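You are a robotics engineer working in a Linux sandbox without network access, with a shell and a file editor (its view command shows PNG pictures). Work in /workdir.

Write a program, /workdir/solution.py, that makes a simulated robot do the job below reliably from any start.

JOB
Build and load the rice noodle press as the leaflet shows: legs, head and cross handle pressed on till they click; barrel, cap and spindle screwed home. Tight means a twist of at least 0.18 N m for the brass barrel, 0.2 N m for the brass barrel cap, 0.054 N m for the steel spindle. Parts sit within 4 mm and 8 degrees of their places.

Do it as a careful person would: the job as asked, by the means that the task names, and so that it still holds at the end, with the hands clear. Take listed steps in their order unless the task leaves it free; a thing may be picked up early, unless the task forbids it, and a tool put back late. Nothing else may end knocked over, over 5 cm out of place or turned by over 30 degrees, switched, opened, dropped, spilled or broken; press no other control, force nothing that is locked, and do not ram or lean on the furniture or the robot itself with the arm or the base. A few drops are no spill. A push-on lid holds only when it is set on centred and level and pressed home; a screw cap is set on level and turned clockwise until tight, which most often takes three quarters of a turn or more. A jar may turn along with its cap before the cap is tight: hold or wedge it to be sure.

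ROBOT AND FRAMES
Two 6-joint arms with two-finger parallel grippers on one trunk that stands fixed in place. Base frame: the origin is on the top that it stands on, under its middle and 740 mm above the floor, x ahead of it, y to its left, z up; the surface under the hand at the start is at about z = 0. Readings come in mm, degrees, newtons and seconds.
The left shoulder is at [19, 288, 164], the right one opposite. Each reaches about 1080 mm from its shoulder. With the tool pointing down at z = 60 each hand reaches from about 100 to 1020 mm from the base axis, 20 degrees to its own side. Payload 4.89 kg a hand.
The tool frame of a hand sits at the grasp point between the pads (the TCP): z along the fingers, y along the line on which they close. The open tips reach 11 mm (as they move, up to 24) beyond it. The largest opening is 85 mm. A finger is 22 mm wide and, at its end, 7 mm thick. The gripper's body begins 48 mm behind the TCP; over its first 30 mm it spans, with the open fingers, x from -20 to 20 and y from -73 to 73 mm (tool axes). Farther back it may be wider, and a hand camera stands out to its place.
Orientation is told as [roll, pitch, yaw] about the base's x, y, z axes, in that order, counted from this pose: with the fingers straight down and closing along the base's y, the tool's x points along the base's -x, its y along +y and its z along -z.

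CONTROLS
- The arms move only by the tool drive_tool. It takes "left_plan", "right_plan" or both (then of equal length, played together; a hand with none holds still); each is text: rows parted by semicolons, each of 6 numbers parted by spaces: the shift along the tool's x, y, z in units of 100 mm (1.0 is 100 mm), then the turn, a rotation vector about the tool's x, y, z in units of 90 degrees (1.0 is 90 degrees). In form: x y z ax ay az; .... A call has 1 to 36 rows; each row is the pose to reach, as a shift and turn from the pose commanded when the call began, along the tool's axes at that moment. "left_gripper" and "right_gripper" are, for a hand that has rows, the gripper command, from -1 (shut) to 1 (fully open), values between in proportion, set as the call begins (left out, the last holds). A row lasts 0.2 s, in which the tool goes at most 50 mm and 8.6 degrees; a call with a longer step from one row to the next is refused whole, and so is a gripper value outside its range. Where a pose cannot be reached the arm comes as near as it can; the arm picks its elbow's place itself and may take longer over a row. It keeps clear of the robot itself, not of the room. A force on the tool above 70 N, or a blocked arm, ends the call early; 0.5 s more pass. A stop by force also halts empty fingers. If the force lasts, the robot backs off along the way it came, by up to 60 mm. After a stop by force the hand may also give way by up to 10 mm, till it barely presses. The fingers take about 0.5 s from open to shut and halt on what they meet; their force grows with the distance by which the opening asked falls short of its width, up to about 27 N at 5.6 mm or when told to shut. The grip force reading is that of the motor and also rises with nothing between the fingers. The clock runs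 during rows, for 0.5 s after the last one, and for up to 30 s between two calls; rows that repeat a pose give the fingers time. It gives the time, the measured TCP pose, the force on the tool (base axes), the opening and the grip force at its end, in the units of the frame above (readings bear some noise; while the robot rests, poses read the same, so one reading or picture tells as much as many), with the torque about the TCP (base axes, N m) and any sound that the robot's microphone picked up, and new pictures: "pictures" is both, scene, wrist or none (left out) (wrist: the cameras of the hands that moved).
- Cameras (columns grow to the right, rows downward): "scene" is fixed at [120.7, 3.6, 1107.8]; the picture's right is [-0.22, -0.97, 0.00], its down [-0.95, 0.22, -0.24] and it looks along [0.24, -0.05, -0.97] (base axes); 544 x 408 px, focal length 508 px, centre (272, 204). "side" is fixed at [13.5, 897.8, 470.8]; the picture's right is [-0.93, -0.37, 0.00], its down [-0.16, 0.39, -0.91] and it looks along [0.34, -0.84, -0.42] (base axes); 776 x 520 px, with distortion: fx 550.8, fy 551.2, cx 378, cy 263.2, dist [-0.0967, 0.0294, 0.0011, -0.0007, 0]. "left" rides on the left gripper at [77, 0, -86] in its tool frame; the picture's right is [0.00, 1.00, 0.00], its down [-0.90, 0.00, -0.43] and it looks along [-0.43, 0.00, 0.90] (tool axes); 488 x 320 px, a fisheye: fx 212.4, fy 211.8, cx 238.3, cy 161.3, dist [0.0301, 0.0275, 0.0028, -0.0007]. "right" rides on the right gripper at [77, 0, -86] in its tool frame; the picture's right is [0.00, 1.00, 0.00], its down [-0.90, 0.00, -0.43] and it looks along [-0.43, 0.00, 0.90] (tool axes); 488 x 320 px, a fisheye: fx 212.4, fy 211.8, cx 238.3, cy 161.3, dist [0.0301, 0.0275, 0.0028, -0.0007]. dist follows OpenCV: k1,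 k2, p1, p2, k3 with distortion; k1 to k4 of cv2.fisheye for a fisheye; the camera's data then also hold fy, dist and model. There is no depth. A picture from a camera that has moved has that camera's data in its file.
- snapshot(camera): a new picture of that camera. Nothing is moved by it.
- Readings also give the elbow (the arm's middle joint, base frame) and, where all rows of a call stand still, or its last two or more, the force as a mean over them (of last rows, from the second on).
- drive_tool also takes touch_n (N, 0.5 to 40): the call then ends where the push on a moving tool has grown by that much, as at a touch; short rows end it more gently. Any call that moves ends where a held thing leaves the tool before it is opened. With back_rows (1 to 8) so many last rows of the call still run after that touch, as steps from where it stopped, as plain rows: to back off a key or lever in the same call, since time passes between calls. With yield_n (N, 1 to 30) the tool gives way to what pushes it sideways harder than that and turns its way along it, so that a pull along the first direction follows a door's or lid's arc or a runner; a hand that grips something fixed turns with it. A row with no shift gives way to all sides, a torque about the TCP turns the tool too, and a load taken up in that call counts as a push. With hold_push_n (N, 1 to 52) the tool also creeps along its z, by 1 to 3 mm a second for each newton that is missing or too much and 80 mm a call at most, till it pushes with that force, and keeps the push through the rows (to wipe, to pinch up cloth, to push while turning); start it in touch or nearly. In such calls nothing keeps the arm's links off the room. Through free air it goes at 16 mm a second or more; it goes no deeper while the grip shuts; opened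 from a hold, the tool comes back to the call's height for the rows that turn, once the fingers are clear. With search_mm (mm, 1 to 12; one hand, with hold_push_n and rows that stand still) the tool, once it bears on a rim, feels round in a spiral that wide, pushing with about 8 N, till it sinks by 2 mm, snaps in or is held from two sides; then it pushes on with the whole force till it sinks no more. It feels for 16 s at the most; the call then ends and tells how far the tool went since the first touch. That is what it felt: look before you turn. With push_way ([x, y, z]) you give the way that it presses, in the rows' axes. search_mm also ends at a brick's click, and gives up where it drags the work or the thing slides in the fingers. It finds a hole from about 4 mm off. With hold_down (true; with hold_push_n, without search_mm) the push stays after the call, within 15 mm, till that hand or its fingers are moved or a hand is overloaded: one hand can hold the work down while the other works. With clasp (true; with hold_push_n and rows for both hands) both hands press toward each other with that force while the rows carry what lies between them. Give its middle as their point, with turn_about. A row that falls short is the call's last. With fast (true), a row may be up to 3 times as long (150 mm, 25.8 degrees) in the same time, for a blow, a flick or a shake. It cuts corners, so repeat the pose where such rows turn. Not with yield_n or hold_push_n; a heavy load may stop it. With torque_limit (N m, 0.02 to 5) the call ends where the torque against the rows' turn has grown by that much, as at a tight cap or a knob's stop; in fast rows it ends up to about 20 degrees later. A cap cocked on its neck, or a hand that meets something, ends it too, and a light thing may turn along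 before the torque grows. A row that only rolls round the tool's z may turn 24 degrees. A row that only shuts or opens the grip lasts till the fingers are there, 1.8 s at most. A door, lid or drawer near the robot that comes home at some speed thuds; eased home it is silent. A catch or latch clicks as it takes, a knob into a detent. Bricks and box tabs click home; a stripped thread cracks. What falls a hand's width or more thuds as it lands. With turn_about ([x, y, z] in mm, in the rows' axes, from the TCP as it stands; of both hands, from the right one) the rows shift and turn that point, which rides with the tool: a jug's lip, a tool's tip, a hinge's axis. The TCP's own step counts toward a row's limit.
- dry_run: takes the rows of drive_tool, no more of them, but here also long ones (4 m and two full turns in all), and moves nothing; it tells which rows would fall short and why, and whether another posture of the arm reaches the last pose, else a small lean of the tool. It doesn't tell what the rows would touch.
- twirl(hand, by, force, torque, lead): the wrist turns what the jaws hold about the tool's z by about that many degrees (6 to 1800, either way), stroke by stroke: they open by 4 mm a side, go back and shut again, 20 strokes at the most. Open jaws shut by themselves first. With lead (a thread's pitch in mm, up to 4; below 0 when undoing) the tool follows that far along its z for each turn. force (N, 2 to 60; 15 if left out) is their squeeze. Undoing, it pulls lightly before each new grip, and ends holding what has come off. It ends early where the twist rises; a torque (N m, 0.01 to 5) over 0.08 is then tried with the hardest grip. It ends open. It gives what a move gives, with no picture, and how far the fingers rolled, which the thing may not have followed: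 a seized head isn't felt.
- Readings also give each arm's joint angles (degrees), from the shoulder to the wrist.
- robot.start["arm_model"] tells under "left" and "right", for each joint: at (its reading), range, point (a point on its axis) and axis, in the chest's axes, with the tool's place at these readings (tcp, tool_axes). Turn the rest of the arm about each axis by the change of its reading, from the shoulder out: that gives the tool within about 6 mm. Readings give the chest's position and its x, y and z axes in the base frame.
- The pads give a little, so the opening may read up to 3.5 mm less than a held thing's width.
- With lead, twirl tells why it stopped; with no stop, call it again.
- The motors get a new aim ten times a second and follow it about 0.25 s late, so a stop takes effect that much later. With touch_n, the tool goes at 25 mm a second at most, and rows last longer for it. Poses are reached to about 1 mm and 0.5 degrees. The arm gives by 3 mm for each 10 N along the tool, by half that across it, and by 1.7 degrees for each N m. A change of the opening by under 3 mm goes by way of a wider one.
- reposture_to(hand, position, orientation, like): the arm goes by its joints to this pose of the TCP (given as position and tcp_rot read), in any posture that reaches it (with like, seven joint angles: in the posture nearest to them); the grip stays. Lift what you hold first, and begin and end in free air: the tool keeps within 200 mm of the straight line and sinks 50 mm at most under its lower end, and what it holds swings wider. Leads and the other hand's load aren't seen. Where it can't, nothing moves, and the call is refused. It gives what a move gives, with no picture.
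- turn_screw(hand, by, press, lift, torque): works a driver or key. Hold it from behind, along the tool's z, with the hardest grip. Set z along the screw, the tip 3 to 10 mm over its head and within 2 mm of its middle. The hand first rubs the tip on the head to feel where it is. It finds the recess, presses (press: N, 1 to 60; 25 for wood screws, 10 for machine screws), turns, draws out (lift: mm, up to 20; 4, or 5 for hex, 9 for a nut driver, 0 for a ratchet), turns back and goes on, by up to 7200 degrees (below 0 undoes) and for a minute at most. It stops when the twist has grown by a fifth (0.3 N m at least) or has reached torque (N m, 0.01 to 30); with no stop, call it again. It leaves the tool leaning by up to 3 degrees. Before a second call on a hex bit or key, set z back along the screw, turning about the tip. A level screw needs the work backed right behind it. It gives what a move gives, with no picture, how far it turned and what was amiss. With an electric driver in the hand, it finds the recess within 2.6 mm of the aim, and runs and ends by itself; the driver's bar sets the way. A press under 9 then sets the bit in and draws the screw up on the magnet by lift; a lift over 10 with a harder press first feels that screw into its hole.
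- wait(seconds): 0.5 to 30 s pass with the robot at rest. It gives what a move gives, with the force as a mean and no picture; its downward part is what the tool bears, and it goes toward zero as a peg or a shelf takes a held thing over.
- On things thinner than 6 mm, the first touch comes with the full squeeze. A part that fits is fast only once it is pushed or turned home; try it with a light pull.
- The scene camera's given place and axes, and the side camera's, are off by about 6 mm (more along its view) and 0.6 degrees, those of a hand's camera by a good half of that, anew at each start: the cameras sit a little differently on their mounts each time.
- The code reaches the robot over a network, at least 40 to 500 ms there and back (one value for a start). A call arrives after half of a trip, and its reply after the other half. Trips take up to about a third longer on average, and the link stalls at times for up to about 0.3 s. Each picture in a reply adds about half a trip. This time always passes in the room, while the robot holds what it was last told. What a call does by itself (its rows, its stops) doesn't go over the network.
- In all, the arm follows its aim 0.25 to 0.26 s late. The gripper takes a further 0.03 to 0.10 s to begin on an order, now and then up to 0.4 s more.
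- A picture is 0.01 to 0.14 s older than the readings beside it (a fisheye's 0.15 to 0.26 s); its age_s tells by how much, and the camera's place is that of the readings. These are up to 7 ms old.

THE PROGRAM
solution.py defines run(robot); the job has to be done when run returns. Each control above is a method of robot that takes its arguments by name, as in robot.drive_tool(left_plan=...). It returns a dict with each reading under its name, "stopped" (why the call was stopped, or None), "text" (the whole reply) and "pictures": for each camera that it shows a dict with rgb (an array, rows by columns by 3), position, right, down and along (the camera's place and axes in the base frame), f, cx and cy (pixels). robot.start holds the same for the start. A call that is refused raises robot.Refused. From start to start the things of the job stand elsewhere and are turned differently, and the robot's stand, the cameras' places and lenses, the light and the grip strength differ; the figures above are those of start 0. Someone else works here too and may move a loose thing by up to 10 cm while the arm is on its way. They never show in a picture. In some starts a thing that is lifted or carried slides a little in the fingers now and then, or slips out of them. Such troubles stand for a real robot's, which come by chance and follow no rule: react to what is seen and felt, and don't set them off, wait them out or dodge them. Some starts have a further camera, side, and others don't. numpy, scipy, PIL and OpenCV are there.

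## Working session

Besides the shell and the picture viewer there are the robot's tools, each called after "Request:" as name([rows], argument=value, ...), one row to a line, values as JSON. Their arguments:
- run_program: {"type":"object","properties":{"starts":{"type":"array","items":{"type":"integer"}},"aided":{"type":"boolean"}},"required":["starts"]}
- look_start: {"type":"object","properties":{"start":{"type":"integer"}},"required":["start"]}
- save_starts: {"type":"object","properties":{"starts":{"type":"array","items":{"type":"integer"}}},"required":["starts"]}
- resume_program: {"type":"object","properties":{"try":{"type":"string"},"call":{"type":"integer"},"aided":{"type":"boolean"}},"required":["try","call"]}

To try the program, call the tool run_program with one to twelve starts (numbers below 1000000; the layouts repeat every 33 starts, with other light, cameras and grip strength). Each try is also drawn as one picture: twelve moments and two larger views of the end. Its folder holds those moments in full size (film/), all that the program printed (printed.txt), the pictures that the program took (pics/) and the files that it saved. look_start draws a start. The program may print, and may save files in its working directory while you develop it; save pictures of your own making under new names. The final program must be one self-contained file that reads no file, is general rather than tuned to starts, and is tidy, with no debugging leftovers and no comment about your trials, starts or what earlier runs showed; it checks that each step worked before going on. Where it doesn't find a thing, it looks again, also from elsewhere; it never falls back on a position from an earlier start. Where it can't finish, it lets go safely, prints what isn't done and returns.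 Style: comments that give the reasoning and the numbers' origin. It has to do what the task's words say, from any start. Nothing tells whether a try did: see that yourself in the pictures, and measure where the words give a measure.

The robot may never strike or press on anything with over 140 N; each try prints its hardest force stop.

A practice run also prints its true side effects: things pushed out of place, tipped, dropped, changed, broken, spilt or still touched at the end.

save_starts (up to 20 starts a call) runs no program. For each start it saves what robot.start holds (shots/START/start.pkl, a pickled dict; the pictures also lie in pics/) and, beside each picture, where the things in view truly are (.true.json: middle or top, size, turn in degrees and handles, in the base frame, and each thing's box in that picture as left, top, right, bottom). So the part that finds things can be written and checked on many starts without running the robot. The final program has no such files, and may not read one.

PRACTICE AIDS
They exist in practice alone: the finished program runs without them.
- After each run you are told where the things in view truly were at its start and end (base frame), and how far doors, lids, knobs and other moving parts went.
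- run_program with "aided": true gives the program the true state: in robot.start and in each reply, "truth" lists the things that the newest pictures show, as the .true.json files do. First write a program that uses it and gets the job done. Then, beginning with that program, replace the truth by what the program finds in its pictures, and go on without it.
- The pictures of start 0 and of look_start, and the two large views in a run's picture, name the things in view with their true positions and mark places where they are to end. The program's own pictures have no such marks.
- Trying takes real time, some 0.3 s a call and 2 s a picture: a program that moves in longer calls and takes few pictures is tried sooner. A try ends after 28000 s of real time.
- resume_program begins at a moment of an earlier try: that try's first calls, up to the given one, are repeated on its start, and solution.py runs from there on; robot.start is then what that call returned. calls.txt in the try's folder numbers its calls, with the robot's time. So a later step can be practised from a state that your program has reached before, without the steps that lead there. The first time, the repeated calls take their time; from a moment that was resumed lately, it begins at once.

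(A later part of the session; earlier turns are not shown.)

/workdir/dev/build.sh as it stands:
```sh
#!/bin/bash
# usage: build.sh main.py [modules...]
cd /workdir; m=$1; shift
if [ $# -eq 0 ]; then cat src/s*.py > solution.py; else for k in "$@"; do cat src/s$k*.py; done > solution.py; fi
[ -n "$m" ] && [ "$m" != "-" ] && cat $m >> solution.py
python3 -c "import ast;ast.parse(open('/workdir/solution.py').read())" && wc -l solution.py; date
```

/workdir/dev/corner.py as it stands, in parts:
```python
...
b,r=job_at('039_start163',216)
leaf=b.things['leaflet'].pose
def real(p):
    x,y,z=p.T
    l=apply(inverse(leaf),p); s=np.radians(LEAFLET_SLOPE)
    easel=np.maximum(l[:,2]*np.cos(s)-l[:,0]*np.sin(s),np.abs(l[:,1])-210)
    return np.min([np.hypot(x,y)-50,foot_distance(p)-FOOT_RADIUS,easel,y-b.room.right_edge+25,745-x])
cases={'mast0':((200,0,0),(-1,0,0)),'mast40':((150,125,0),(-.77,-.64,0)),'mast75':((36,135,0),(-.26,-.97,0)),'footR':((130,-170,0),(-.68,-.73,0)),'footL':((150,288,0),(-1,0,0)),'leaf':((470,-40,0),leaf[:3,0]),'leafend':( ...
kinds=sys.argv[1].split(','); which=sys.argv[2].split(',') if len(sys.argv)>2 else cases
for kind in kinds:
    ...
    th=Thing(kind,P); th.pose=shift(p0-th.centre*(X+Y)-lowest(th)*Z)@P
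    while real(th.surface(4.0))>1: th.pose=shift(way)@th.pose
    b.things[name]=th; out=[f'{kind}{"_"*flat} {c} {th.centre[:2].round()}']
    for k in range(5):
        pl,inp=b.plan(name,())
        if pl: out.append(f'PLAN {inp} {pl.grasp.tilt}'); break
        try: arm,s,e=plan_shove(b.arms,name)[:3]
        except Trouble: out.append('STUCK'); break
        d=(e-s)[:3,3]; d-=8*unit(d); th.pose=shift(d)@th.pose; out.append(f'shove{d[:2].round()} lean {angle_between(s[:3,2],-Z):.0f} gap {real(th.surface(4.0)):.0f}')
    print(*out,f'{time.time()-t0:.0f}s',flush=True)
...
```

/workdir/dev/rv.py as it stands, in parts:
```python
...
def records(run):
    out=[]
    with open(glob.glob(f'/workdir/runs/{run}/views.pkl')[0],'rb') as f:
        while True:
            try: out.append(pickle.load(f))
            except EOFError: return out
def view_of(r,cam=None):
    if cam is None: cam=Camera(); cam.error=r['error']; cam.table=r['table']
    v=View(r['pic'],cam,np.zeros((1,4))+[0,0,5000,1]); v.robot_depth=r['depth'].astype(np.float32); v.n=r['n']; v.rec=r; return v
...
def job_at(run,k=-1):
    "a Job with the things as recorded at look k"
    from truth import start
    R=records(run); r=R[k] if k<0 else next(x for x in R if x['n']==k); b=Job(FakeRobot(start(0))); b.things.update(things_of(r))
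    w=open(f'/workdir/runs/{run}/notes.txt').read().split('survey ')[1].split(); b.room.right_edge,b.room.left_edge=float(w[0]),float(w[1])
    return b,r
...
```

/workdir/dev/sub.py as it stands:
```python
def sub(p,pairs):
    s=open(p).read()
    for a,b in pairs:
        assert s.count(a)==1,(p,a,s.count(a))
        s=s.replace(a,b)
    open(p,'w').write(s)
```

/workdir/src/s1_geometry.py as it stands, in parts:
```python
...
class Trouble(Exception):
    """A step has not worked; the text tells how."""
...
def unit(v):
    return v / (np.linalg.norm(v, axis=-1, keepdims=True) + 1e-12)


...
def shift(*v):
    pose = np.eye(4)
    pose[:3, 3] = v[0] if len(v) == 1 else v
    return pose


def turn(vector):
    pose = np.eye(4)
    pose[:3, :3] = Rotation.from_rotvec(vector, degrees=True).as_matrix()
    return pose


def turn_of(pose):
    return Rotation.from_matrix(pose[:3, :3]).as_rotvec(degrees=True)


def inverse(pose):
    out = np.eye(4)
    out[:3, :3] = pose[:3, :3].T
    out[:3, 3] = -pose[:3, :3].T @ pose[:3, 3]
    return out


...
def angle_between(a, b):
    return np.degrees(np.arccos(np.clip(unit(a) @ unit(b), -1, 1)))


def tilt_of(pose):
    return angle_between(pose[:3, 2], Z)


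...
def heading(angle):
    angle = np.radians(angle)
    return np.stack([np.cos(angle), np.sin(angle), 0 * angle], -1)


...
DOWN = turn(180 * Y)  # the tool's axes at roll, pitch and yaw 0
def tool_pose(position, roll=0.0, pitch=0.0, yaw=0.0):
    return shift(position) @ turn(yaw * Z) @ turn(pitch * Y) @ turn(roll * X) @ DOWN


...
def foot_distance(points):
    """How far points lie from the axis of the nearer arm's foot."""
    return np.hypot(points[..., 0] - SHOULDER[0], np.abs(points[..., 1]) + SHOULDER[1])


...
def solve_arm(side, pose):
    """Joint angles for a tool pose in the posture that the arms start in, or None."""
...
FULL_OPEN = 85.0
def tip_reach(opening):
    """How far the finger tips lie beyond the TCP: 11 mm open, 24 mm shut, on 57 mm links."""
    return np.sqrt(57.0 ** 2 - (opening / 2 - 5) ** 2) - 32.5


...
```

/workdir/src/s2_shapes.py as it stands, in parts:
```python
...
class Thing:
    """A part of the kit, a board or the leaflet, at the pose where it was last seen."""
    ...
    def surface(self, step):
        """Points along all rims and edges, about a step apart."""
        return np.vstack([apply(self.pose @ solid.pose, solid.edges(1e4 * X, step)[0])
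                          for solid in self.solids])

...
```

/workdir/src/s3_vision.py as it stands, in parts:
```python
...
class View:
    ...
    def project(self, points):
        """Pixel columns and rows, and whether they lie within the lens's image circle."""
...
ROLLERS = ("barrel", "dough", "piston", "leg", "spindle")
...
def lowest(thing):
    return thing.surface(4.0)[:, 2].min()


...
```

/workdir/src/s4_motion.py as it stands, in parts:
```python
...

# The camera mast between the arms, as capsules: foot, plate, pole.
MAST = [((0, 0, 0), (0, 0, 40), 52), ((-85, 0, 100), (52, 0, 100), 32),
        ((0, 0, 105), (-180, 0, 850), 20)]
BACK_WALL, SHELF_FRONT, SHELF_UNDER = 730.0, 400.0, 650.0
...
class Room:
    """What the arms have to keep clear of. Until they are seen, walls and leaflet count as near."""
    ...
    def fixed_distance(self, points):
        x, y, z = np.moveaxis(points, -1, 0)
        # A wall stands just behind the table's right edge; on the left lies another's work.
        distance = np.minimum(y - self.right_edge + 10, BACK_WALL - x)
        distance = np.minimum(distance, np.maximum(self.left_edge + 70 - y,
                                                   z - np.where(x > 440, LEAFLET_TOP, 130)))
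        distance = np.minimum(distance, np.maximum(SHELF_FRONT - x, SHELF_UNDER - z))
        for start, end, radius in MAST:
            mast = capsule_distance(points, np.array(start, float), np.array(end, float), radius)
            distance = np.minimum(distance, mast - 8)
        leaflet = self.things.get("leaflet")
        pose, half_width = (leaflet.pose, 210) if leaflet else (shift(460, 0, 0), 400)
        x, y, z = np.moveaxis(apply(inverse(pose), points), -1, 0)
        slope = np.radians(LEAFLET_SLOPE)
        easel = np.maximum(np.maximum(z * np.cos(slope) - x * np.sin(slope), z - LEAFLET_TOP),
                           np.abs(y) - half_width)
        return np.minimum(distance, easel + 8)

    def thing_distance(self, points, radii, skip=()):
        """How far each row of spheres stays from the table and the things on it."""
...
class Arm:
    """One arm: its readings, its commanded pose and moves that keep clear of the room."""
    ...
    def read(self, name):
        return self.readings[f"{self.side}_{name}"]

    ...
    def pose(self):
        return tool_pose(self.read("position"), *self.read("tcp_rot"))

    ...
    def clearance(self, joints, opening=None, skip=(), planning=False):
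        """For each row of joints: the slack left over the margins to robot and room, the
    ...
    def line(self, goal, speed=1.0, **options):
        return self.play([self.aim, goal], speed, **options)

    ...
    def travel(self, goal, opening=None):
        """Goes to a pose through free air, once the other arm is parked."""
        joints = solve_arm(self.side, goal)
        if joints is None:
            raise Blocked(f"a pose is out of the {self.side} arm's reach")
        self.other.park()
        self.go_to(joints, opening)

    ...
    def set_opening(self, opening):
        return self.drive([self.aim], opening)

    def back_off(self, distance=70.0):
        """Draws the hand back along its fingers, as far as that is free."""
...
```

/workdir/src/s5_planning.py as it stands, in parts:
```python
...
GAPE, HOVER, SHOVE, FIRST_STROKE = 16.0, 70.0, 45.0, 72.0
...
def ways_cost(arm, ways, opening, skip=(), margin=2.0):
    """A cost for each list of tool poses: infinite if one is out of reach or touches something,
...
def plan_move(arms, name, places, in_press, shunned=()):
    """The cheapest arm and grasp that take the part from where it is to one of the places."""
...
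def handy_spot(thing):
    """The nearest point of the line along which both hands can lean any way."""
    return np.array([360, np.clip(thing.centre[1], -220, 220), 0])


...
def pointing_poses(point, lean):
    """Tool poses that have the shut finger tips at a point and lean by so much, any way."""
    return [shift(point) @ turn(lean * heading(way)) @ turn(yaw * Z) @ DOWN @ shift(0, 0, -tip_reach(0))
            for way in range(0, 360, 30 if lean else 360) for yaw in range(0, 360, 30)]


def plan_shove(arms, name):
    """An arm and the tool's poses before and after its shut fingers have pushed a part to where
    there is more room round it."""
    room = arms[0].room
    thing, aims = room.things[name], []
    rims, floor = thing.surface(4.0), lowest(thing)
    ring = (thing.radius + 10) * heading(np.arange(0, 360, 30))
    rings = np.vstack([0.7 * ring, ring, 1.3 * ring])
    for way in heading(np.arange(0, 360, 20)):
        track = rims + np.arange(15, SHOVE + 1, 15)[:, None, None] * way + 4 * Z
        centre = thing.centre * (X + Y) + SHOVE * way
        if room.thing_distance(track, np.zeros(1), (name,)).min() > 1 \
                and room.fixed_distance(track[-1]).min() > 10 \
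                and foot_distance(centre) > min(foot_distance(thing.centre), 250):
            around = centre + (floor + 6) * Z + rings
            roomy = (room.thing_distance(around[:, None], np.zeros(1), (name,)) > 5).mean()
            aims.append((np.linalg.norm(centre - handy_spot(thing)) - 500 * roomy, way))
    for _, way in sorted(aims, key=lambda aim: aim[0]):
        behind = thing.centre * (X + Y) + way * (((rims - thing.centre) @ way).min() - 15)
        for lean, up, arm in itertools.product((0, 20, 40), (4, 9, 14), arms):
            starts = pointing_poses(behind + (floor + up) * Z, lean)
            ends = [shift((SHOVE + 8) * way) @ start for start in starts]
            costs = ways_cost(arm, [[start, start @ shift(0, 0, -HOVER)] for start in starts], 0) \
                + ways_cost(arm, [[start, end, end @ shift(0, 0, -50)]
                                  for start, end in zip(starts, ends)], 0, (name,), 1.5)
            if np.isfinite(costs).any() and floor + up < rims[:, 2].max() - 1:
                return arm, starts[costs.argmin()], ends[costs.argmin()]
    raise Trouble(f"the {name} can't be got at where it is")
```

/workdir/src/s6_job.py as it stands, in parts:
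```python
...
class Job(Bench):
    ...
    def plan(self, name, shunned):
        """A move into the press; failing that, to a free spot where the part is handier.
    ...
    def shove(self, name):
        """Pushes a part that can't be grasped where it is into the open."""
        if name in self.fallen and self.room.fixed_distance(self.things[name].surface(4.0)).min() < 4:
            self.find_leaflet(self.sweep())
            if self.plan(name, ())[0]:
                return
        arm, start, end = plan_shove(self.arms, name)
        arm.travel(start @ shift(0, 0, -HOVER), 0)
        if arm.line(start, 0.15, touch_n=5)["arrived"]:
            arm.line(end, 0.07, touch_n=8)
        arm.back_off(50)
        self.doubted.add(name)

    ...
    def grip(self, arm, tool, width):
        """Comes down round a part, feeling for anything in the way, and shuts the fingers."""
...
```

```bash
cd /workdir; cat dev/main_dry.py; grep -n -A26 "^SHAPES" src/s2_shapes.py; grep -n "^ROLLERS" src/*.py
```

```text
import pickle
def run(robot):
    room=Room(); rd=dict(robot.start); rd['clicked']=0
    L,R=Arm(robot,'left',room,rd),Arm(robot,'right',room,rd); L.other,R.other=R,L
    room.right_edge=-700
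    R.travel(tool_pose([380,-400,230],0,20,0),56)
    rng=np.random.default_rng(int(abs(robot.start['left_position'][0])*10)); out=[]
    while len(out)<260:
        r=rng.uniform(105,190); b=rng.uniform(-40,85); tilt=rng.choice([30,45,60,75]); off=rng.uniform(-70,70); flip=rng.choice([0,0,180])
        T=tool_pose(SHOULDER*[1,1,0]+r*heading(b)+Z*rng.uniform(18,50),0,tilt,b+off)@turn(flip*Z)@shift(0,0,-17)
        q=solve_arm('right',T); H=T@shift(0,0,-70)
        if q is None or solve_arm('right',H) is None: continue
        sl,_,h=R.clearance(q,56)
        if h[0]<1 or not -36<sl[0]<10: continue
        rows=[np.r_[s[:3,3]/100,turn_of(s)/90] for s in (inverse(R.aim)@P for P in (shift(0,0,60)@H@shift(0,0,-60),H,T))]
        try: t=robot.dry_run(right_plan='; '.join(' '.join(f'{v:.5f}' for v in r_) for r_ in rows))['text']
        except robot.Refused as e: t='REF '+str(e)
        out.append((T,t))
    pickle.dump(out,open('dry.pkl','wb'))
111:SHAPES = {
112-    "base": [rod("green", 94, 0, 10, bevel=0.8)]
113-    + [tube("green", 5.9, 12.2, 10, 21, socket) for socket in SOCKETS],
114-    "leg": [Lathe("pale", [(0, 0), (5.7, 0), (5.7, 10), (8.5, 10), (8.5, 62.6), (4.2, 62.6),
115-                           (4.2, 72), (0, 72)])],
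116-    "dish": [Lathe("pale", [(0, 0), (35.5, 0), (47.4, 18.6), (35, 1.9), (0, 1.9)], bevel=0)],
117-    "head": [Lathe("green", [(20.3, 0), (30, 0), (30, 23), (26.4, 23), (26.4, 7), (20.3, 7)], bevel=1)]
118-    + [tube("green", 4.9, 11.7, 3, 9, socket) for socket in SOCKETS]
119-    + [Block("green", (29, -7.7, 3.5), (63, 7.7, 8.7), spoke) for spoke in SPOKES],
120-    "disc": [rod("brass", 24.8, 0, 6, bevel=0.8)],
121-    "barrel": [tube("brass", 21.3, 25.1, 0, 68, bevel=1.2)],
122-    "dough": [rod("pale", 18, 0, 34, bevel=4.5)],
123-    "piston": [rod("brown", 20, 0, 26, bevel=1.3)],
124-    "cap": [Lathe("brass", [(26, 0), (29.5, 0), (29.5, 13), (11, 13), (11, 22), (5.3, 22), (5.3, 9),
125-                            (26, 9)], bevel=0.8)],
126-    "spindle": [Lathe("pale", [(0, 0), (4.3, 0), (4.3, 39.7), (11.4, 39.7), (11.4, 54.3), (4.1, 54.3),
127-                               (4.1, 64), (0, 64)])],
128-    "handle": [Lathe("brass", [(4.5, 0), (10.9, 0), (10.9, 15.6), (0, 15.6), (0, 10), (4.5, 10)],
129-                     bevel=1.5)]
130-    + [Lathe("brown", [(0, 10), (4.5, 10), (4.5, 17), (6.6, 22), (6.6, 55), (0, 55)],
131-             shift(0, 0, 9) @ turn(way * Y), 2) for way in (-90, 90)],
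132-    "left board": [Block("board", (-130.2, -150.2, 1.5), (130.2, 150.2, 12), bevel=1.5)]
133-    + [tube("brown", 5, 12.3, 12, 24, holder) for holder in HOLDERS],
134-    "right board": [Block("board", (-130.2, -130.2, 1.5), (130.2, 130.2, 12), bevel=1.5),
135-                    rod("brown", 15, 12, 20, DISC_POST), rod("brown", 4, 12, 19, HANDLE_POST),
136-                    tube("brown", 5, 12, 12, 34, shift(85, -40, 0))],
137-    "leaflet": [Block("pale", (0, -210, -2), (297, 210, 0), turn(-LEAFLET_SLOPE * Y), 0)],
src/s3_vision.py:312:ROLLERS = ("barrel", "dough", "piston", "leg", "spindle")
```

```bash
cd /workdir; cat > /tmp/main_dry2.py <<'EOF'

def run(robot):
    room=Room(); rd=dict(robot.start); rd['clicked']=0
    L,R=Arm(robot,'left',room,rd),Arm(robot,'right',room,rd); L.other,R.other=R,L
    room.right_edge=-560
    R.travel(tool_pose([250,-60,230],0,30,0),0)
    def t(T):
        rows=[np.r_[s[:3,3]/100,turn_of(s)/90] for s in (inverse(R.aim)@P for P in (T@shift(0,0,-100),T))]
        try: return robot.dry_run(right_plan='; '.join(' '.join(f'{v:.5f}' for v in r_) for r_ in rows))['text'][:170]
        except robot.Refused as e: return 'REF '+str(e)
    for z,lean,xs in ((10,55,(85,75,70,65,60,55,45)),(100,55,(110,100,90,80,70,60))):
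        for x in xs:
            T=tool_pose([x,0,z],0,lean,0)@shift(0,0,-tip_reach(0))
            q=solve_arm('right',T)
            print(x,z,T[:3,2].round(1),q is not None and R.clearance(q,0)[0].round(),t(T))
EOF
dev/build.sh /tmp/main_dry2.py
```

```text
2225 solution.py
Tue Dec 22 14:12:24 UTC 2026
```

Request:
run_program(starts=[163], aided=true)

```text
start 163: the program ran to its end; ended at 9 s after 15 calls; force stops 0; side effects: none; picture: runs/040_start163/film.png
truly, at the start (base frame, mm): noodle press base middle [296.0, 67.0, 11.0], turned -94.0 degrees; noodle dish middle [491.0, 367.0, 9.0], turned -150.0 degrees; pierced brass disc middle [186.0, -125.0, 23.0], turned -84.0 degrees; rice dough roll middle [399.0, -314.0, 29.0], turned 162.0 degrees; wooden piston middle [186.0, -378.0, 13.0], turned -50.0 degrees; steel leg middle [395.0, 397.0, 50.0], turned -94.0 degrees; steel leg middle [391.0, 327.0, 50.0], turned -94.0 degrees; steel leg middle [386.0, 257.0, 50.0], turned -94.0 degrees; three-armed press head middle [279.0, 487.0, 24.0], turned 156.0 degrees; brass barrel middle [92.0, -70.0, 34.0], turned 158.0 degrees; brass barrel cap middle [319.0, -138.0, 23.0], turned -33.0 degrees; steel spindle middle [409.0, -73.0, 32.0], turned 103.0 degrees; cross handle middle [285.0, -261.0, 27.0], turned -84.0 degrees; noodle press leaflet middle [597.0, 2.0, 133.0], turned -95.0 degrees; press barrel board middle [284.0, -206.0, 17.0], turned -84.0 degrees; press frame board middle [302.0, 353.0, 12.0], turned -94.0 degrees
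truly, at the end (base frame, mm): noodle press base middle [296.0, 67.0, 11.0], turned -94.0 degrees; noodle dish middle [491.0, 367.0, 9.0], turned -150.0 degrees; pierced brass disc middle [186.0, -125.0, 23.0], turned -84.0 degrees; rice dough roll middle [399.0, -314.0, 29.0], turned 162.0 degrees; wooden piston middle [186.0, -378.0, 13.0], turned -50.0 degrees; steel leg middle [395.0, 397.0, 50.0], turned -94.0 degrees; steel leg middle [391.0, 327.0, 50.0], turned -94.0 degrees; steel leg middle [386.0, 257.0, 50.0], turned -94.0 degrees; three-armed press head middle [279.0, 487.0, 24.0], turned 156.0 degrees; brass barrel middle [92.0, -70.0, 34.0], turned 158.0 degrees; brass barrel cap middle [319.0, -138.0, 23.0], turned -33.0 degrees; steel spindle middle [409.0, -73.0, 32.0], turned 103.0 degrees; cross handle middle [285.0, -261.0, 27.0], turned -84.0 degrees; press barrel board middle [284.0, -206.0, 17.0], turned -84.0 degrees; noodle press leaflet middle [597.0, 2.0, 133.0], turned -95.0 degrees
85 10 [-0.8  0.  -0.6] [8.] every row is in reach
75 10 [-0.8  0.  -0.6] [-2.] every row is in reach
70 10 [-0.8  0.  -0.6] [-7.] every row is in reach
65 10 [-0.8  0.  -0.6] [-12.] every row is in reach
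60 10 [-0.8  0.  -0.6] [-17.] every row is in reach
55 10 [-0.8  0.  -0.6] [-22.] every row is in reach
45 10 [-0.8  0.  -0.6] [-32.] every row is in reach
110 100 [-0.8  0.  -0.6] [2.] every row is in reach
100 100 [-0.8  0.  -0.6] [-8.] every row is in reach
90 100 [-0.8  0.  -0.6] [-18.] every row is in reach
80 100 [-0.8  0.  -0.6] [-27.] every row is in reach
70 100 [-0.8  0.  -0.6] [-37.] every row is in reach
60 100 [-0.8  0.  -0.6] [-44.] every row is in reach
```

```bash
cd /workdir && grep -n "def project" -A12 src/s3_vision.py | head -30; cat > /tmp/a.py <<'EOF'
exec(open('/workdir/dev/rv.py').read())
import cv2
ims=[]
for s in (1001,1006,154,155,156,157,158,159,160,161,162,163):
    best=None
    for r in records(f'039_start{s}'):
        v=view_of(r); d=np.array([30,0,20])-v.eye
        a=angle_between(d,np.array(r['pic']['along'],float))
        p=v.project(np.array([[30.,0,20]]))
        p=np.array(p[0] if isinstance(p,tuple) else p).ravel()
        if a<60 and 25<p[1]<200 and 40<p[0]<450 and (best is None or np.linalg.norm(d)<best[0]): best=(np.linalg.norm(d),r,v,p)
    if best is None: continue
    _,r,v,p=best; k=3
    im=cv2.resize(cv2.cvtColor(np.array(r['pic']['rgb']),cv2.COLOR_RGB2BGR),None,fx=k,fy=k,interpolation=cv2.INTER_CUBIC)
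    for z in (0,):
        q=v.project(52*heading(np.arange(0,360,10))+z*Z); q=q[0] if isinstance(q,tuple) else q
        for u in q: cv2.circle(im,tuple(((u[:2]+.5)*k).astype(int).tolist()),1,(0,0,255),-1)
    im=cv2.copyMakeBorder(im,200,200,200,200,0); x,y=(p[:2]*k).astype(int)+200
    ims.append(im[y-170:y+100,x-160:x+160])
while len(ims)%4: ims.append(0*ims[0])
cv2.imwrite('/tmp/m.png',np.vstack([np.hstack(ims[i:i+4]) for i in range(0,len(ims),4)]))
EOF
python3 /tmp/a.py
```

```text
56:    def project(self, points):
57-        """Pixel columns and rows, and whether they lie within the lens's image circle."""
58-        x, y, z = np.moveaxis(apply(inverse(self.pose), points), -1, 0)
59-        lens, aside = self.picture, np.hypot(x, y) + 1e-9
60-        angle = np.minimum(np.arctan2(aside, z), 1.5)
61-        bent = angle * np.polyval([*lens["dist"][::-1], 1], angle ** 2) / aside
62-        column, row = lens["cx"] + lens["f"] * bent * x, lens["cy"] + lens["fy"] * bent * y
63-        height, width = self.rgb.shape[:2]
64-        inside = (angle < 1.09) & (abs(2 * column - width) < width - 6) \
65-            & (abs(2 * row - height) < height - 6)
66-        return column.astype(np.float32), row.astype(np.float32), inside
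67-
68-    def sample(self, image, points):Traceback (most recent call last):
  File "/tmp/a.py", line 11, in <module>
    if a<60 and 25<p[1]<200 and 40<p[0]<450 and (best is None or np.linalg.norm(d)<best[0]): best=(np.linalg.norm(d),r,v,p)
                   ~^^^
IndexError: index 1 is out of bounds for axis 0 with size 1
```

View /tmp/m.png

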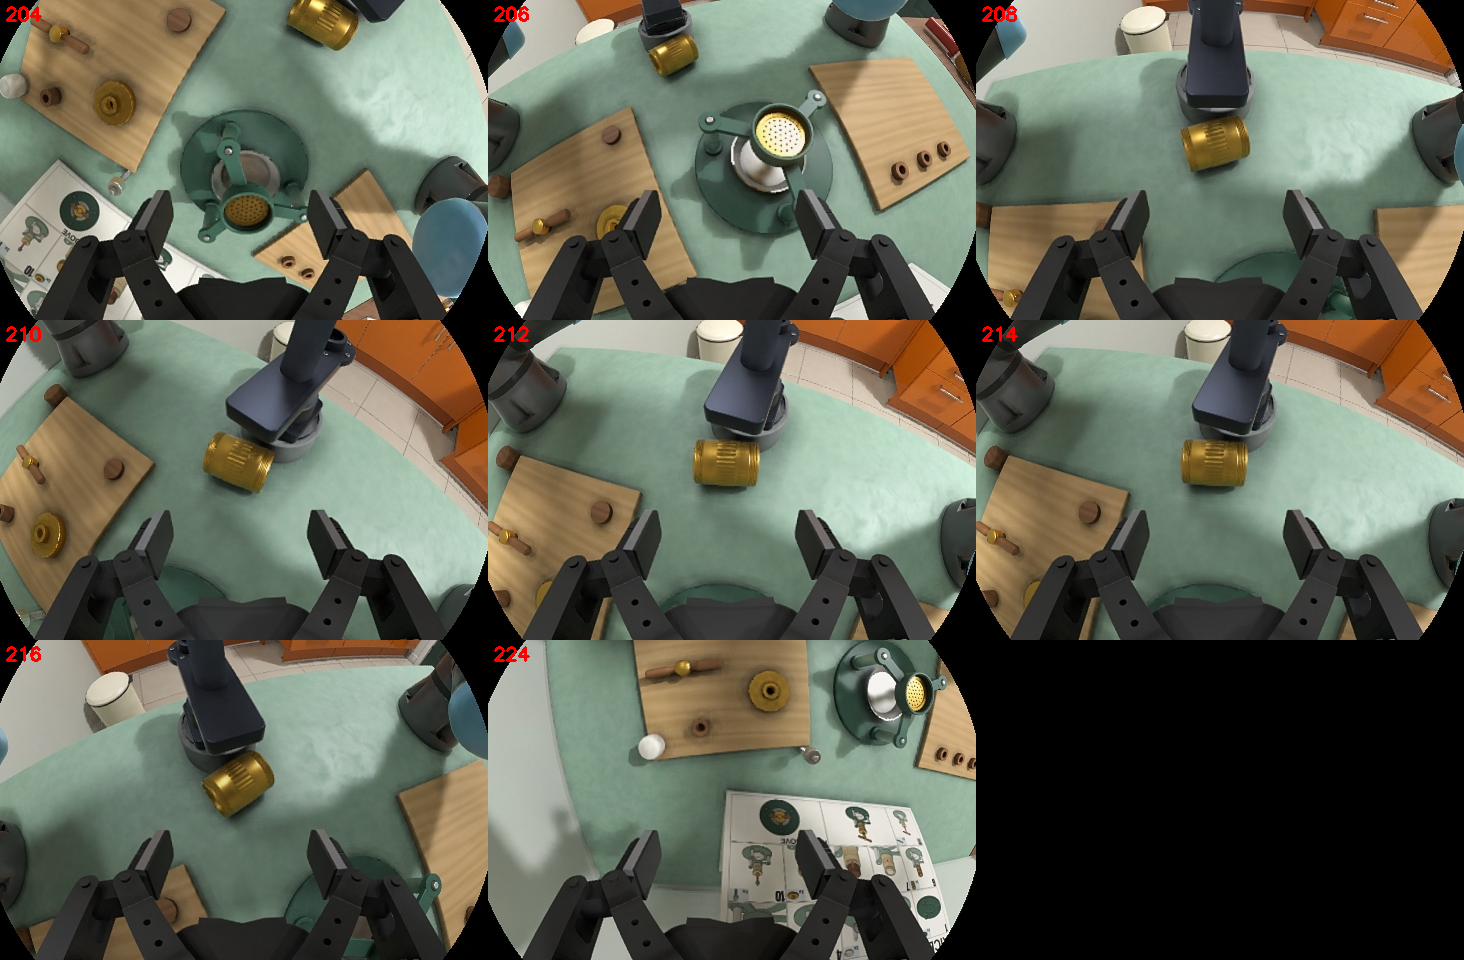

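```bash
cd /workdir && sed -i 's/p=np.array(p\[0\] if isinstance(p,tuple) else p).ravel()/p=np.array(p[:2]).ravel()/; s/q=q\[0\] if isinstance(q,tuple) else q/q=np.array(q[:2]).T/' /tmp/a.py && sed -i 's/for r in records(f.039_start{s}.):/for r in records(f"039_start{s}")[:17]:/' /tmp/a.py && python3 /tmp/a.py
```

```text
(no output)
```

View /tmp/m.png

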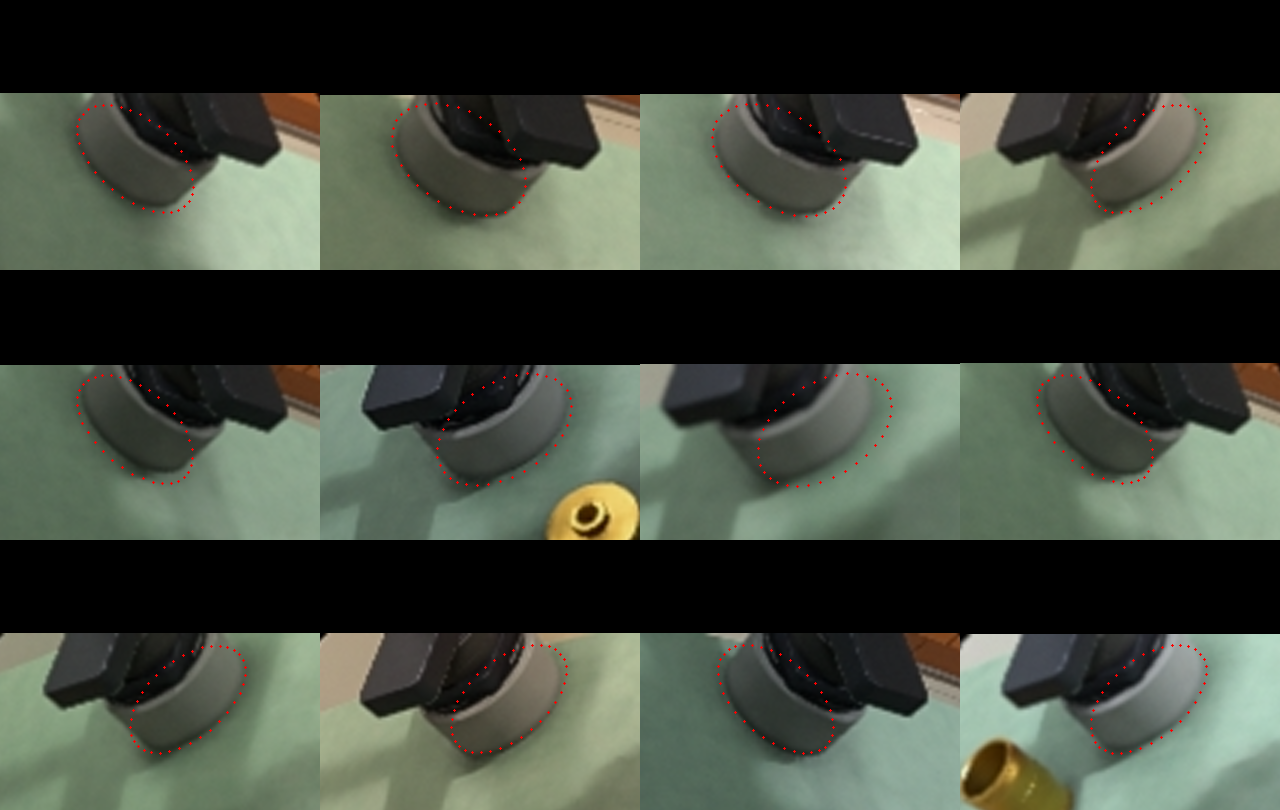

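```bash
cd /workdir && cat > /tmp/e2.py <<'EOF'
exec(open('dev/sub.py').read())
sub('src/s4_motion.py',[
('''# The camera mast between the arms, as capsules: foot, plate, pole.
MAST = [((0, 0, 0), (0, 0, 40), 52), ((-85, 0, 100), (52, 0, 100), 32),
        ((0, 0, 105), (-180, 0, 850), 20)]''','''# The camera mast between the arms, as capsules: foot, plate, pole. With the 12 mm that are kept
# from the whole room, these radii leave 20 mm; at the foot, where only finger tips come, 8.
MAST = [((0, 0, 0), (0, 0, 40), 48), ((-85, 0, 100), (52, 0, 100), 40),
        ((0, 0, 105), (-180, 0, 850), 28)]'''),
('''            distance = np.minimum(distance, mast - 8)''','''            distance = np.minimum(distance, mast)'''),
])
s=open('src/s5_planning.py').read()
i=s.index('def plan_shove')
s=s[:i]+'''def shove_ways(room, name):
    """The ways in which a part can be slid to where there is more room round it, the best first."""
    thing, aims = room.things[name], []
    ring = (thing.radius + 10) * heading(np.arange(0, 360, 30))
    rings = np.vstack([0.7 * ring, ring, 1.3 * ring])
    for way in heading(np.arange(0, 360, 20)):
        track = thing.surface(4.0) + np.arange(15, SHOVE + 1, 15)[:, None, None] * way + 4 * Z
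        centre = thing.centre + SHOVE * way
        if room.thing_distance(track, np.zeros(1), (name,)).min() > 1 \\
                and room.fixed_distance(track[-1]).min() > 10 \\
                and foot_distance(centre) > min(foot_distance(thing.centre), 250):
            around = centre * (X + Y) + (lowest(thing) + 6) * Z + rings
            roomy = (room.thing_distance(around[:, None], np.zeros(1), (name,)) > 5) \\
                & (room.fixed_distance(around) > 10)
            aims.append((np.linalg.norm(centre - handy_spot(thing)) - 500 * roomy.mean(), way))
    return [way for _, way in sorted(aims, key=lambda aim: aim[0])]


def pinching_poses(thing, lean):
    """Tool poses that take a lying part by its two ends, leaning to either side. The fingers may
    stand off to that side, away from what the part lies against."""
    axis, radius = unit(thing.pose[:3, 2] * (X + Y)), thing.high[0]
    frame = shift(thing.centre)
    frame[:3, :3] = np.array([np.cross(axis, Z), axis, Z]).T
    return [frame @ turn(side * Z) @ shift(off, 0, up) @ turn(lean * Y) @ turn(flip * Z) @ DOWN
            @ shift(0, 0, -tip_reach(thing.high[2]))
            for side, flip, off, up in itertools.product((0, 180), (0, 180), (0, 3 + radius / 3), (-5, 0))]


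def plan_shove(arms, name):
    """An arm, the tool's poses before and after it has slid a part into the open, and the width
    that it grips: a lying part is drawn by its ends if that can be, else pushed with shut fingers."""
    room = arms[0].room
    thing, ways = room.things[name], shove_ways(room, name)
    rims, floor = thing.surface(4.0), lowest(thing)

    def choices():
        if thing.kind in ROLLERS and abs(tilt_of(thing.pose) - 90) < 15:
            for lean, way in itertools.product((0, 15, 30, 45, 60), ways[:3]):
                yield way, pinching_poses(thing, lean), thing.high[2]
        for way, lean, up in itertools.product(ways, (0, 20, 40, 55), (4, 9, 14)):
            behind = thing.centre * (X + Y) + way * (((rims - thing.centre) @ way).min() - 15)
            if floor + up < rims[:, 2].max() - 1:
                yield way, pointing_poses(behind + (floor + up) * Z, lean), 0

    for way, starts, width in choices():
        opening = width and min(width + GAPE, FULL_OPEN)
        for arm in arms:
            costs = ways_cost(arm, [[start, start @ shift(0, 0, -HOVER)] for start in starts], opening,
                              (name,) if width else ())
            free = np.flatnonzero(np.isfinite(costs))
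            ends = [shift((SHOVE + 8) * way) @ start for start in starts]
            costs[free] += ways_cost(arm, [[starts[k], ends[k], ends[k] @ shift(0, 0, -50)] for k in free],
                                     opening, (name,), 1.5)
            if np.isfinite(costs).any():
                return arm, starts[costs.argmin()], ends[costs.argmin()], width
    raise Trouble(f"the {name} can't be got at where it is")
'''
open('src/s5_planning.py','w').write(s)
sub('src/s6_job.py',[
('''        """Pushes a part that can't be grasped where it is into the open."""''','''        """Slides a part that can't be grasped where it is into the open."""'''),
('''        arm, start, end = plan_shove(self.arms, name)
        arm.travel(start @ shift(0, 0, -HOVER), 0)
        if arm.line(start, 0.15, touch_n=5)["arrived"]:
            arm.line(end, 0.07, touch_n=8)
        arm.back_off(50)
''','''        arm, start, end, width = plan_shove(self.arms, name)
        arm.travel(start @ shift(0, 0, -HOVER), width and width + GAPE)
        if self.grip(arm, start, width) if width else arm.line(start, 0.15, touch_n=5)["arrived"]:
            arm.line(end, 0.07, touch_n=8)
        arm.set_opening(width and width + GAPE)
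        arm.back_off(50)
'''),
])
sub('dev/corner.py',[
("""'footR':((130,-170,0),(-.68,-.73,0)),'footL':((150,288,0),(-1,0,0))""","""'footR':((100,-270,0),(-.26,-.97,0)),'footL':((130,300,0),(-.5,.86,0))"""),
("""    while real(th.surface(4.0))>1:""","""    dense=lambda:np.vstack([th.surface(4.0)+((th.centre-th.surface(4.0))@th.pose[:3,2])[:,None]*th.pose[:3,2]*k for k in (0,1)])
    while real(dense())>1:"""),
("""        pl,inp=b.plan(name,())
""","""        pl,inp=quick(name) if k else (None,0)
"""),
("""try: arm,s,e=plan_shove(b.arms,name)[:3]""","""try: arm,s,e,w=plan_shove(b.arms,name)"""),
("""f'shove{d""","""f'w{w:.0f}{d"""),
("""kinds=sys""","""def quick(name):
    pl=plan_move(b.arms,name,[b.things[name].pose],False)
    return pl.arm and pl,0
kinds=sys"""),
])
EOF
python3 /tmp/e2.py; grep -n "fixed_distance" src/*.py; export OMP_NUM_THREADS=1 OPENBLAS_NUM_THREADS=1; (timeout 120 python3 dev/corner.py barrel,leg > /tmp/c1.txt 2>&1 &) ; timeout 120 python3 dev/corner.py dough,cap_ ; sleep 2; cat /tmp/c1.txt
```

```text
src/s4_motion.py:21:    def fixed_distance(self, points):
src/s4_motion.py:147:        slack = (self.room.fixed_distance(centres) - radii).min(1) - 12
src/s4_motion.py:338:                    and self.room.fixed_distance(sight).min() > 0 \
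src/s5_planning.py:158:        & (room.fixed_distance(around + 22 * Z).min(1) > 30)
src/s5_planning.py:193:                and room.fixed_distance(track[-1]).min() > 10 \
src/s5_planning.py:197:                & (room.fixed_distance(around) > 10)
src/s6_job.py:57:        return votes, np.clip(self.room.fixed_distance(places) / 30 - 0.3, 0, 1) \
src/s6_job.py:329:        if name in self.fallen and self.room.fixed_distance(self.things[name].surface(4.0)).min() < 4:
dough mast0 [69.  0.] STUCK 0s
dough mast40 [52. 44.] STUCK 8s
dough mast75 [18. 66.] w0[45.  0.] lean 55 gap 17 w34[42. 15.] lean 15 gap 58 PLAN 0 105 15s
dough footR [  84. -328.] w34[ 8. 44.] lean 60 gap 46 w34[ 8. 44.] lean 45 gap 91 w0[-8. 44.] lean 40 gap 132 PLAN 0 135 8s
dough footL [108. 339.] STUCK 7s
dough leaf [485. -41.] w34[-42.  15.] lean 0 gap 39 PLAN 0 90 1s
dough leafend [504. 169.] w34[-42. -15.] lean 0 gap 36 PLAN 0 -45 1s
dough wall [ 300. -526.] STUCK 3s
dough back [ 726. -400.] STUCK 5s
cap_ mast0 [80.  0.] STUCK 0s
cap_ mast40 [61. 51.] STUCK 7s
cap_ mast75 [21. 78.] w0[45.  0.] lean 40 gap 22 w0[-34.  29.] lean 20 gap 32 PLAN 0 15 24s
cap_ footR [  87. -318.] STUCK 10s
cap_ footL [114. 328.] STUCK 7s
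cap_ leaf [470. -40.] w0[-8. 44.] lean 0 gap 8 PLAN 0 0 6s
cap_ leafend [490. 170.] w0[-23. -39.] lean 20 gap 13 PLAN 0 0 4s
cap_ wall [ 300. -515.] STUCK 2s
cap_ back [ 715. -400.] STUCK 4s
barrel mast0 [76.  0.] w0[23. 39.] lean 55 gap 24 w68[34. 29.] lean 30 gap 63 PLAN 0 90 15s
barrel mast40 [58. 48.] w68[42. 15.] lean 30 gap 44 w68[23. 39.] lean 15 gap 89 PLAN 0 90 6s
barrel mast75 [19. 73.] w0[45.  0.] lean 40 gap 13 w68[45.  0.] lean 15 gap 41 PLAN 0 105 13s
barrel footR [  86. -321.] w68[-8. 44.] lean 45 gap 43 w68[-8. 44.] lean 45 gap 83 w0[-23.  39.] lean 40 gap 112 w68[34. 29.] lean 30 gap 93 PLAN 0 90 15s
barrel footL [111. 333.] w68[-23. -39.] lean 45 gap 23 w68[  8. -44.] lean 30 gap 66 PLAN 0 -75 5s
barrel leaf [481. -41.] w68[-42.  15.] lean 0 gap 39 PLAN 0 75 2s
barrel leafend [499. 169.] w68[-34. -29.] lean 0 gap 29 PLAN 0 -45 2s
barrel wall [ 300. -519.] STUCK 3s
barrel back [ 719. -400.] STUCK 4s
leg mast0 [59.  0.] STUCK 0s
leg mast40 [45. 38.] STUCK 4s
leg mast75 [15. 57.] STUCK 9s
leg footR [  82. -338.] STUCK 8s
leg footL [103. 346.] STUCK 6s
leg leaf [491. -42.] w72[-45.   0.] lean 0 gap 40 PLAN 0 105 2s
leg leafend [509. 168.] w72[-45.   0.] lean 0 gap 41 PLAN 0 -90 2s
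leg wall [ 300. -536.] STUCK 2s
leg back [ 736. -400.] STUCK 4s
```

```bash
cd /workdir && sed -i "s/^leaf=b.things/b.things['barrel']=Thing('barrel',shift(480,-330,0)); leaf=b.things/" dev/corner.py; export OMP_NUM_THREADS=1 OPENBLAS_NUM_THREADS=1; (timeout 120 python3 dev/corner.py piston_,leg,spindle mast0,mast40,mast75 > /tmp/c1.txt 2>&1 &) ; timeout 120 python3 dev/corner.py dough,cap_,disc_ mast0,mast40; sleep 2; cat /tmp/c1.txt
```

```text
dough mast0 [69.  0.] w0[ 8. 44.] lean 55 gap 15 w34[42. 15.] lean 30 gap 60 PLAN 0 -75 21s
dough mast40 [52. 44.] w34[42. 15.] lean 30 gap 42 w34[45.  0.] lean 15 gap 80 PLAN 0 90 5s
cap_ mast0 [80.  0.] w0[23. 39.] lean 40 gap 30 PLAN 0 -30 8s
cap_ mast40 [61. 51.] w0[ 42. -15.] lean 55 gap 30 PLAN 0 -30 7s
disc_ mast0 [75.  0.] STUCK 3s
disc_ mast40 [58. 48.] STUCK 4s
piston_ mast0 [70.  0.] w0[ 8. 44.] lean 55 gap 20 w0[ 42. -15.] lean 40 gap 54 PLAN 0 30 21s
piston_ mast40 [54. 45.] w0[ 34. -29.] lean 40 gap 20 w0[ 34. -29.] lean 40 gap 53 PLAN 0 30 18s
piston_ mast75 [18. 68.] w0[45.  0.] lean 55 gap 23 w0[45.  0.] lean 55 gap 58 PLAN 0 -15 9s
```

```bash
cd /workdir && cat > /tmp/b.py <<'EOF'
exec(open('/workdir/dev/rv.py').read())
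b,r=job_at('039_start163',216)
bar=b.things.pop('barrel')
for kind,th in (('barrel',bar),('leg',Thing('leg',shift(59,36,8.5)@turn(90*X)))):
    b.things['x']=th
    for lean in (30,45,60):
      for arm in b.arms:
        out=[]
        for P in pinching_poses(th,lean):
            if P[0,2]>0: continue
            q=[solve_arm(arm.side,P@shift(0,0,-k)) for k in (0,70)]
            if any(x is None for x in q): out.append('-'); continue
            s,t,_=arm.clearance(np.array(q),85,('x',),planning=True); out.append(f'{s.min():.0f}/{t.min():.0f}')
        print(kind,lean,arm.side,*out)
EOF
timeout 60 python3 /tmp/b.py
```

```text
barrel 30 left -11/20 -6/25 -7/20 -3/25 -9/20 -6/25 -1/17 2/17
barrel 30 right -11/20 -6/25 -7/20 -3/25 -9/20 -6/25 -1/17 2/17
barrel 45 left 5/17 9/22 13/10 16/14 12/-15 14/-14 22/-24 24/-19
barrel 45 right 5/17 9/22 13/10 16/14 12/-15 14/-14 22/-24 24/-19
barrel 60 left 19/-19 19/-20 30/-21 30/-25 19/-25 19/-20 30/-25 30/-20
barrel 60 right 19/-19 19/-20 30/-21 30/-25 19/-25 19/-20 30/-25 30/-20
leg 30 left -30/4 -27/9 -30/4 -25/9 -32/4 -28/9 -28/4 -24/9
leg 30 right -30/4 -27/9 -30/4 -25/9 -32/4 -28/9 -28/4 -24/9
leg 45 left -21/1 -16/6 -17/1 -13/6 -10/-24 -9/-21 -5/-26 -3/-21
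leg 45 right -21/1 -16/6 -17/1 -13/6 -10/-24 -9/-21 -5/-26 -3/-21
leg 60 left 0/-22 3/-17 6/-24 8/-20 14/-32 14/-27 19/-32 19/-27
leg 60 right 0/-22 3/-17 6/-24 8/-20 14/-32 14/-27 19/-32 19/-27
```

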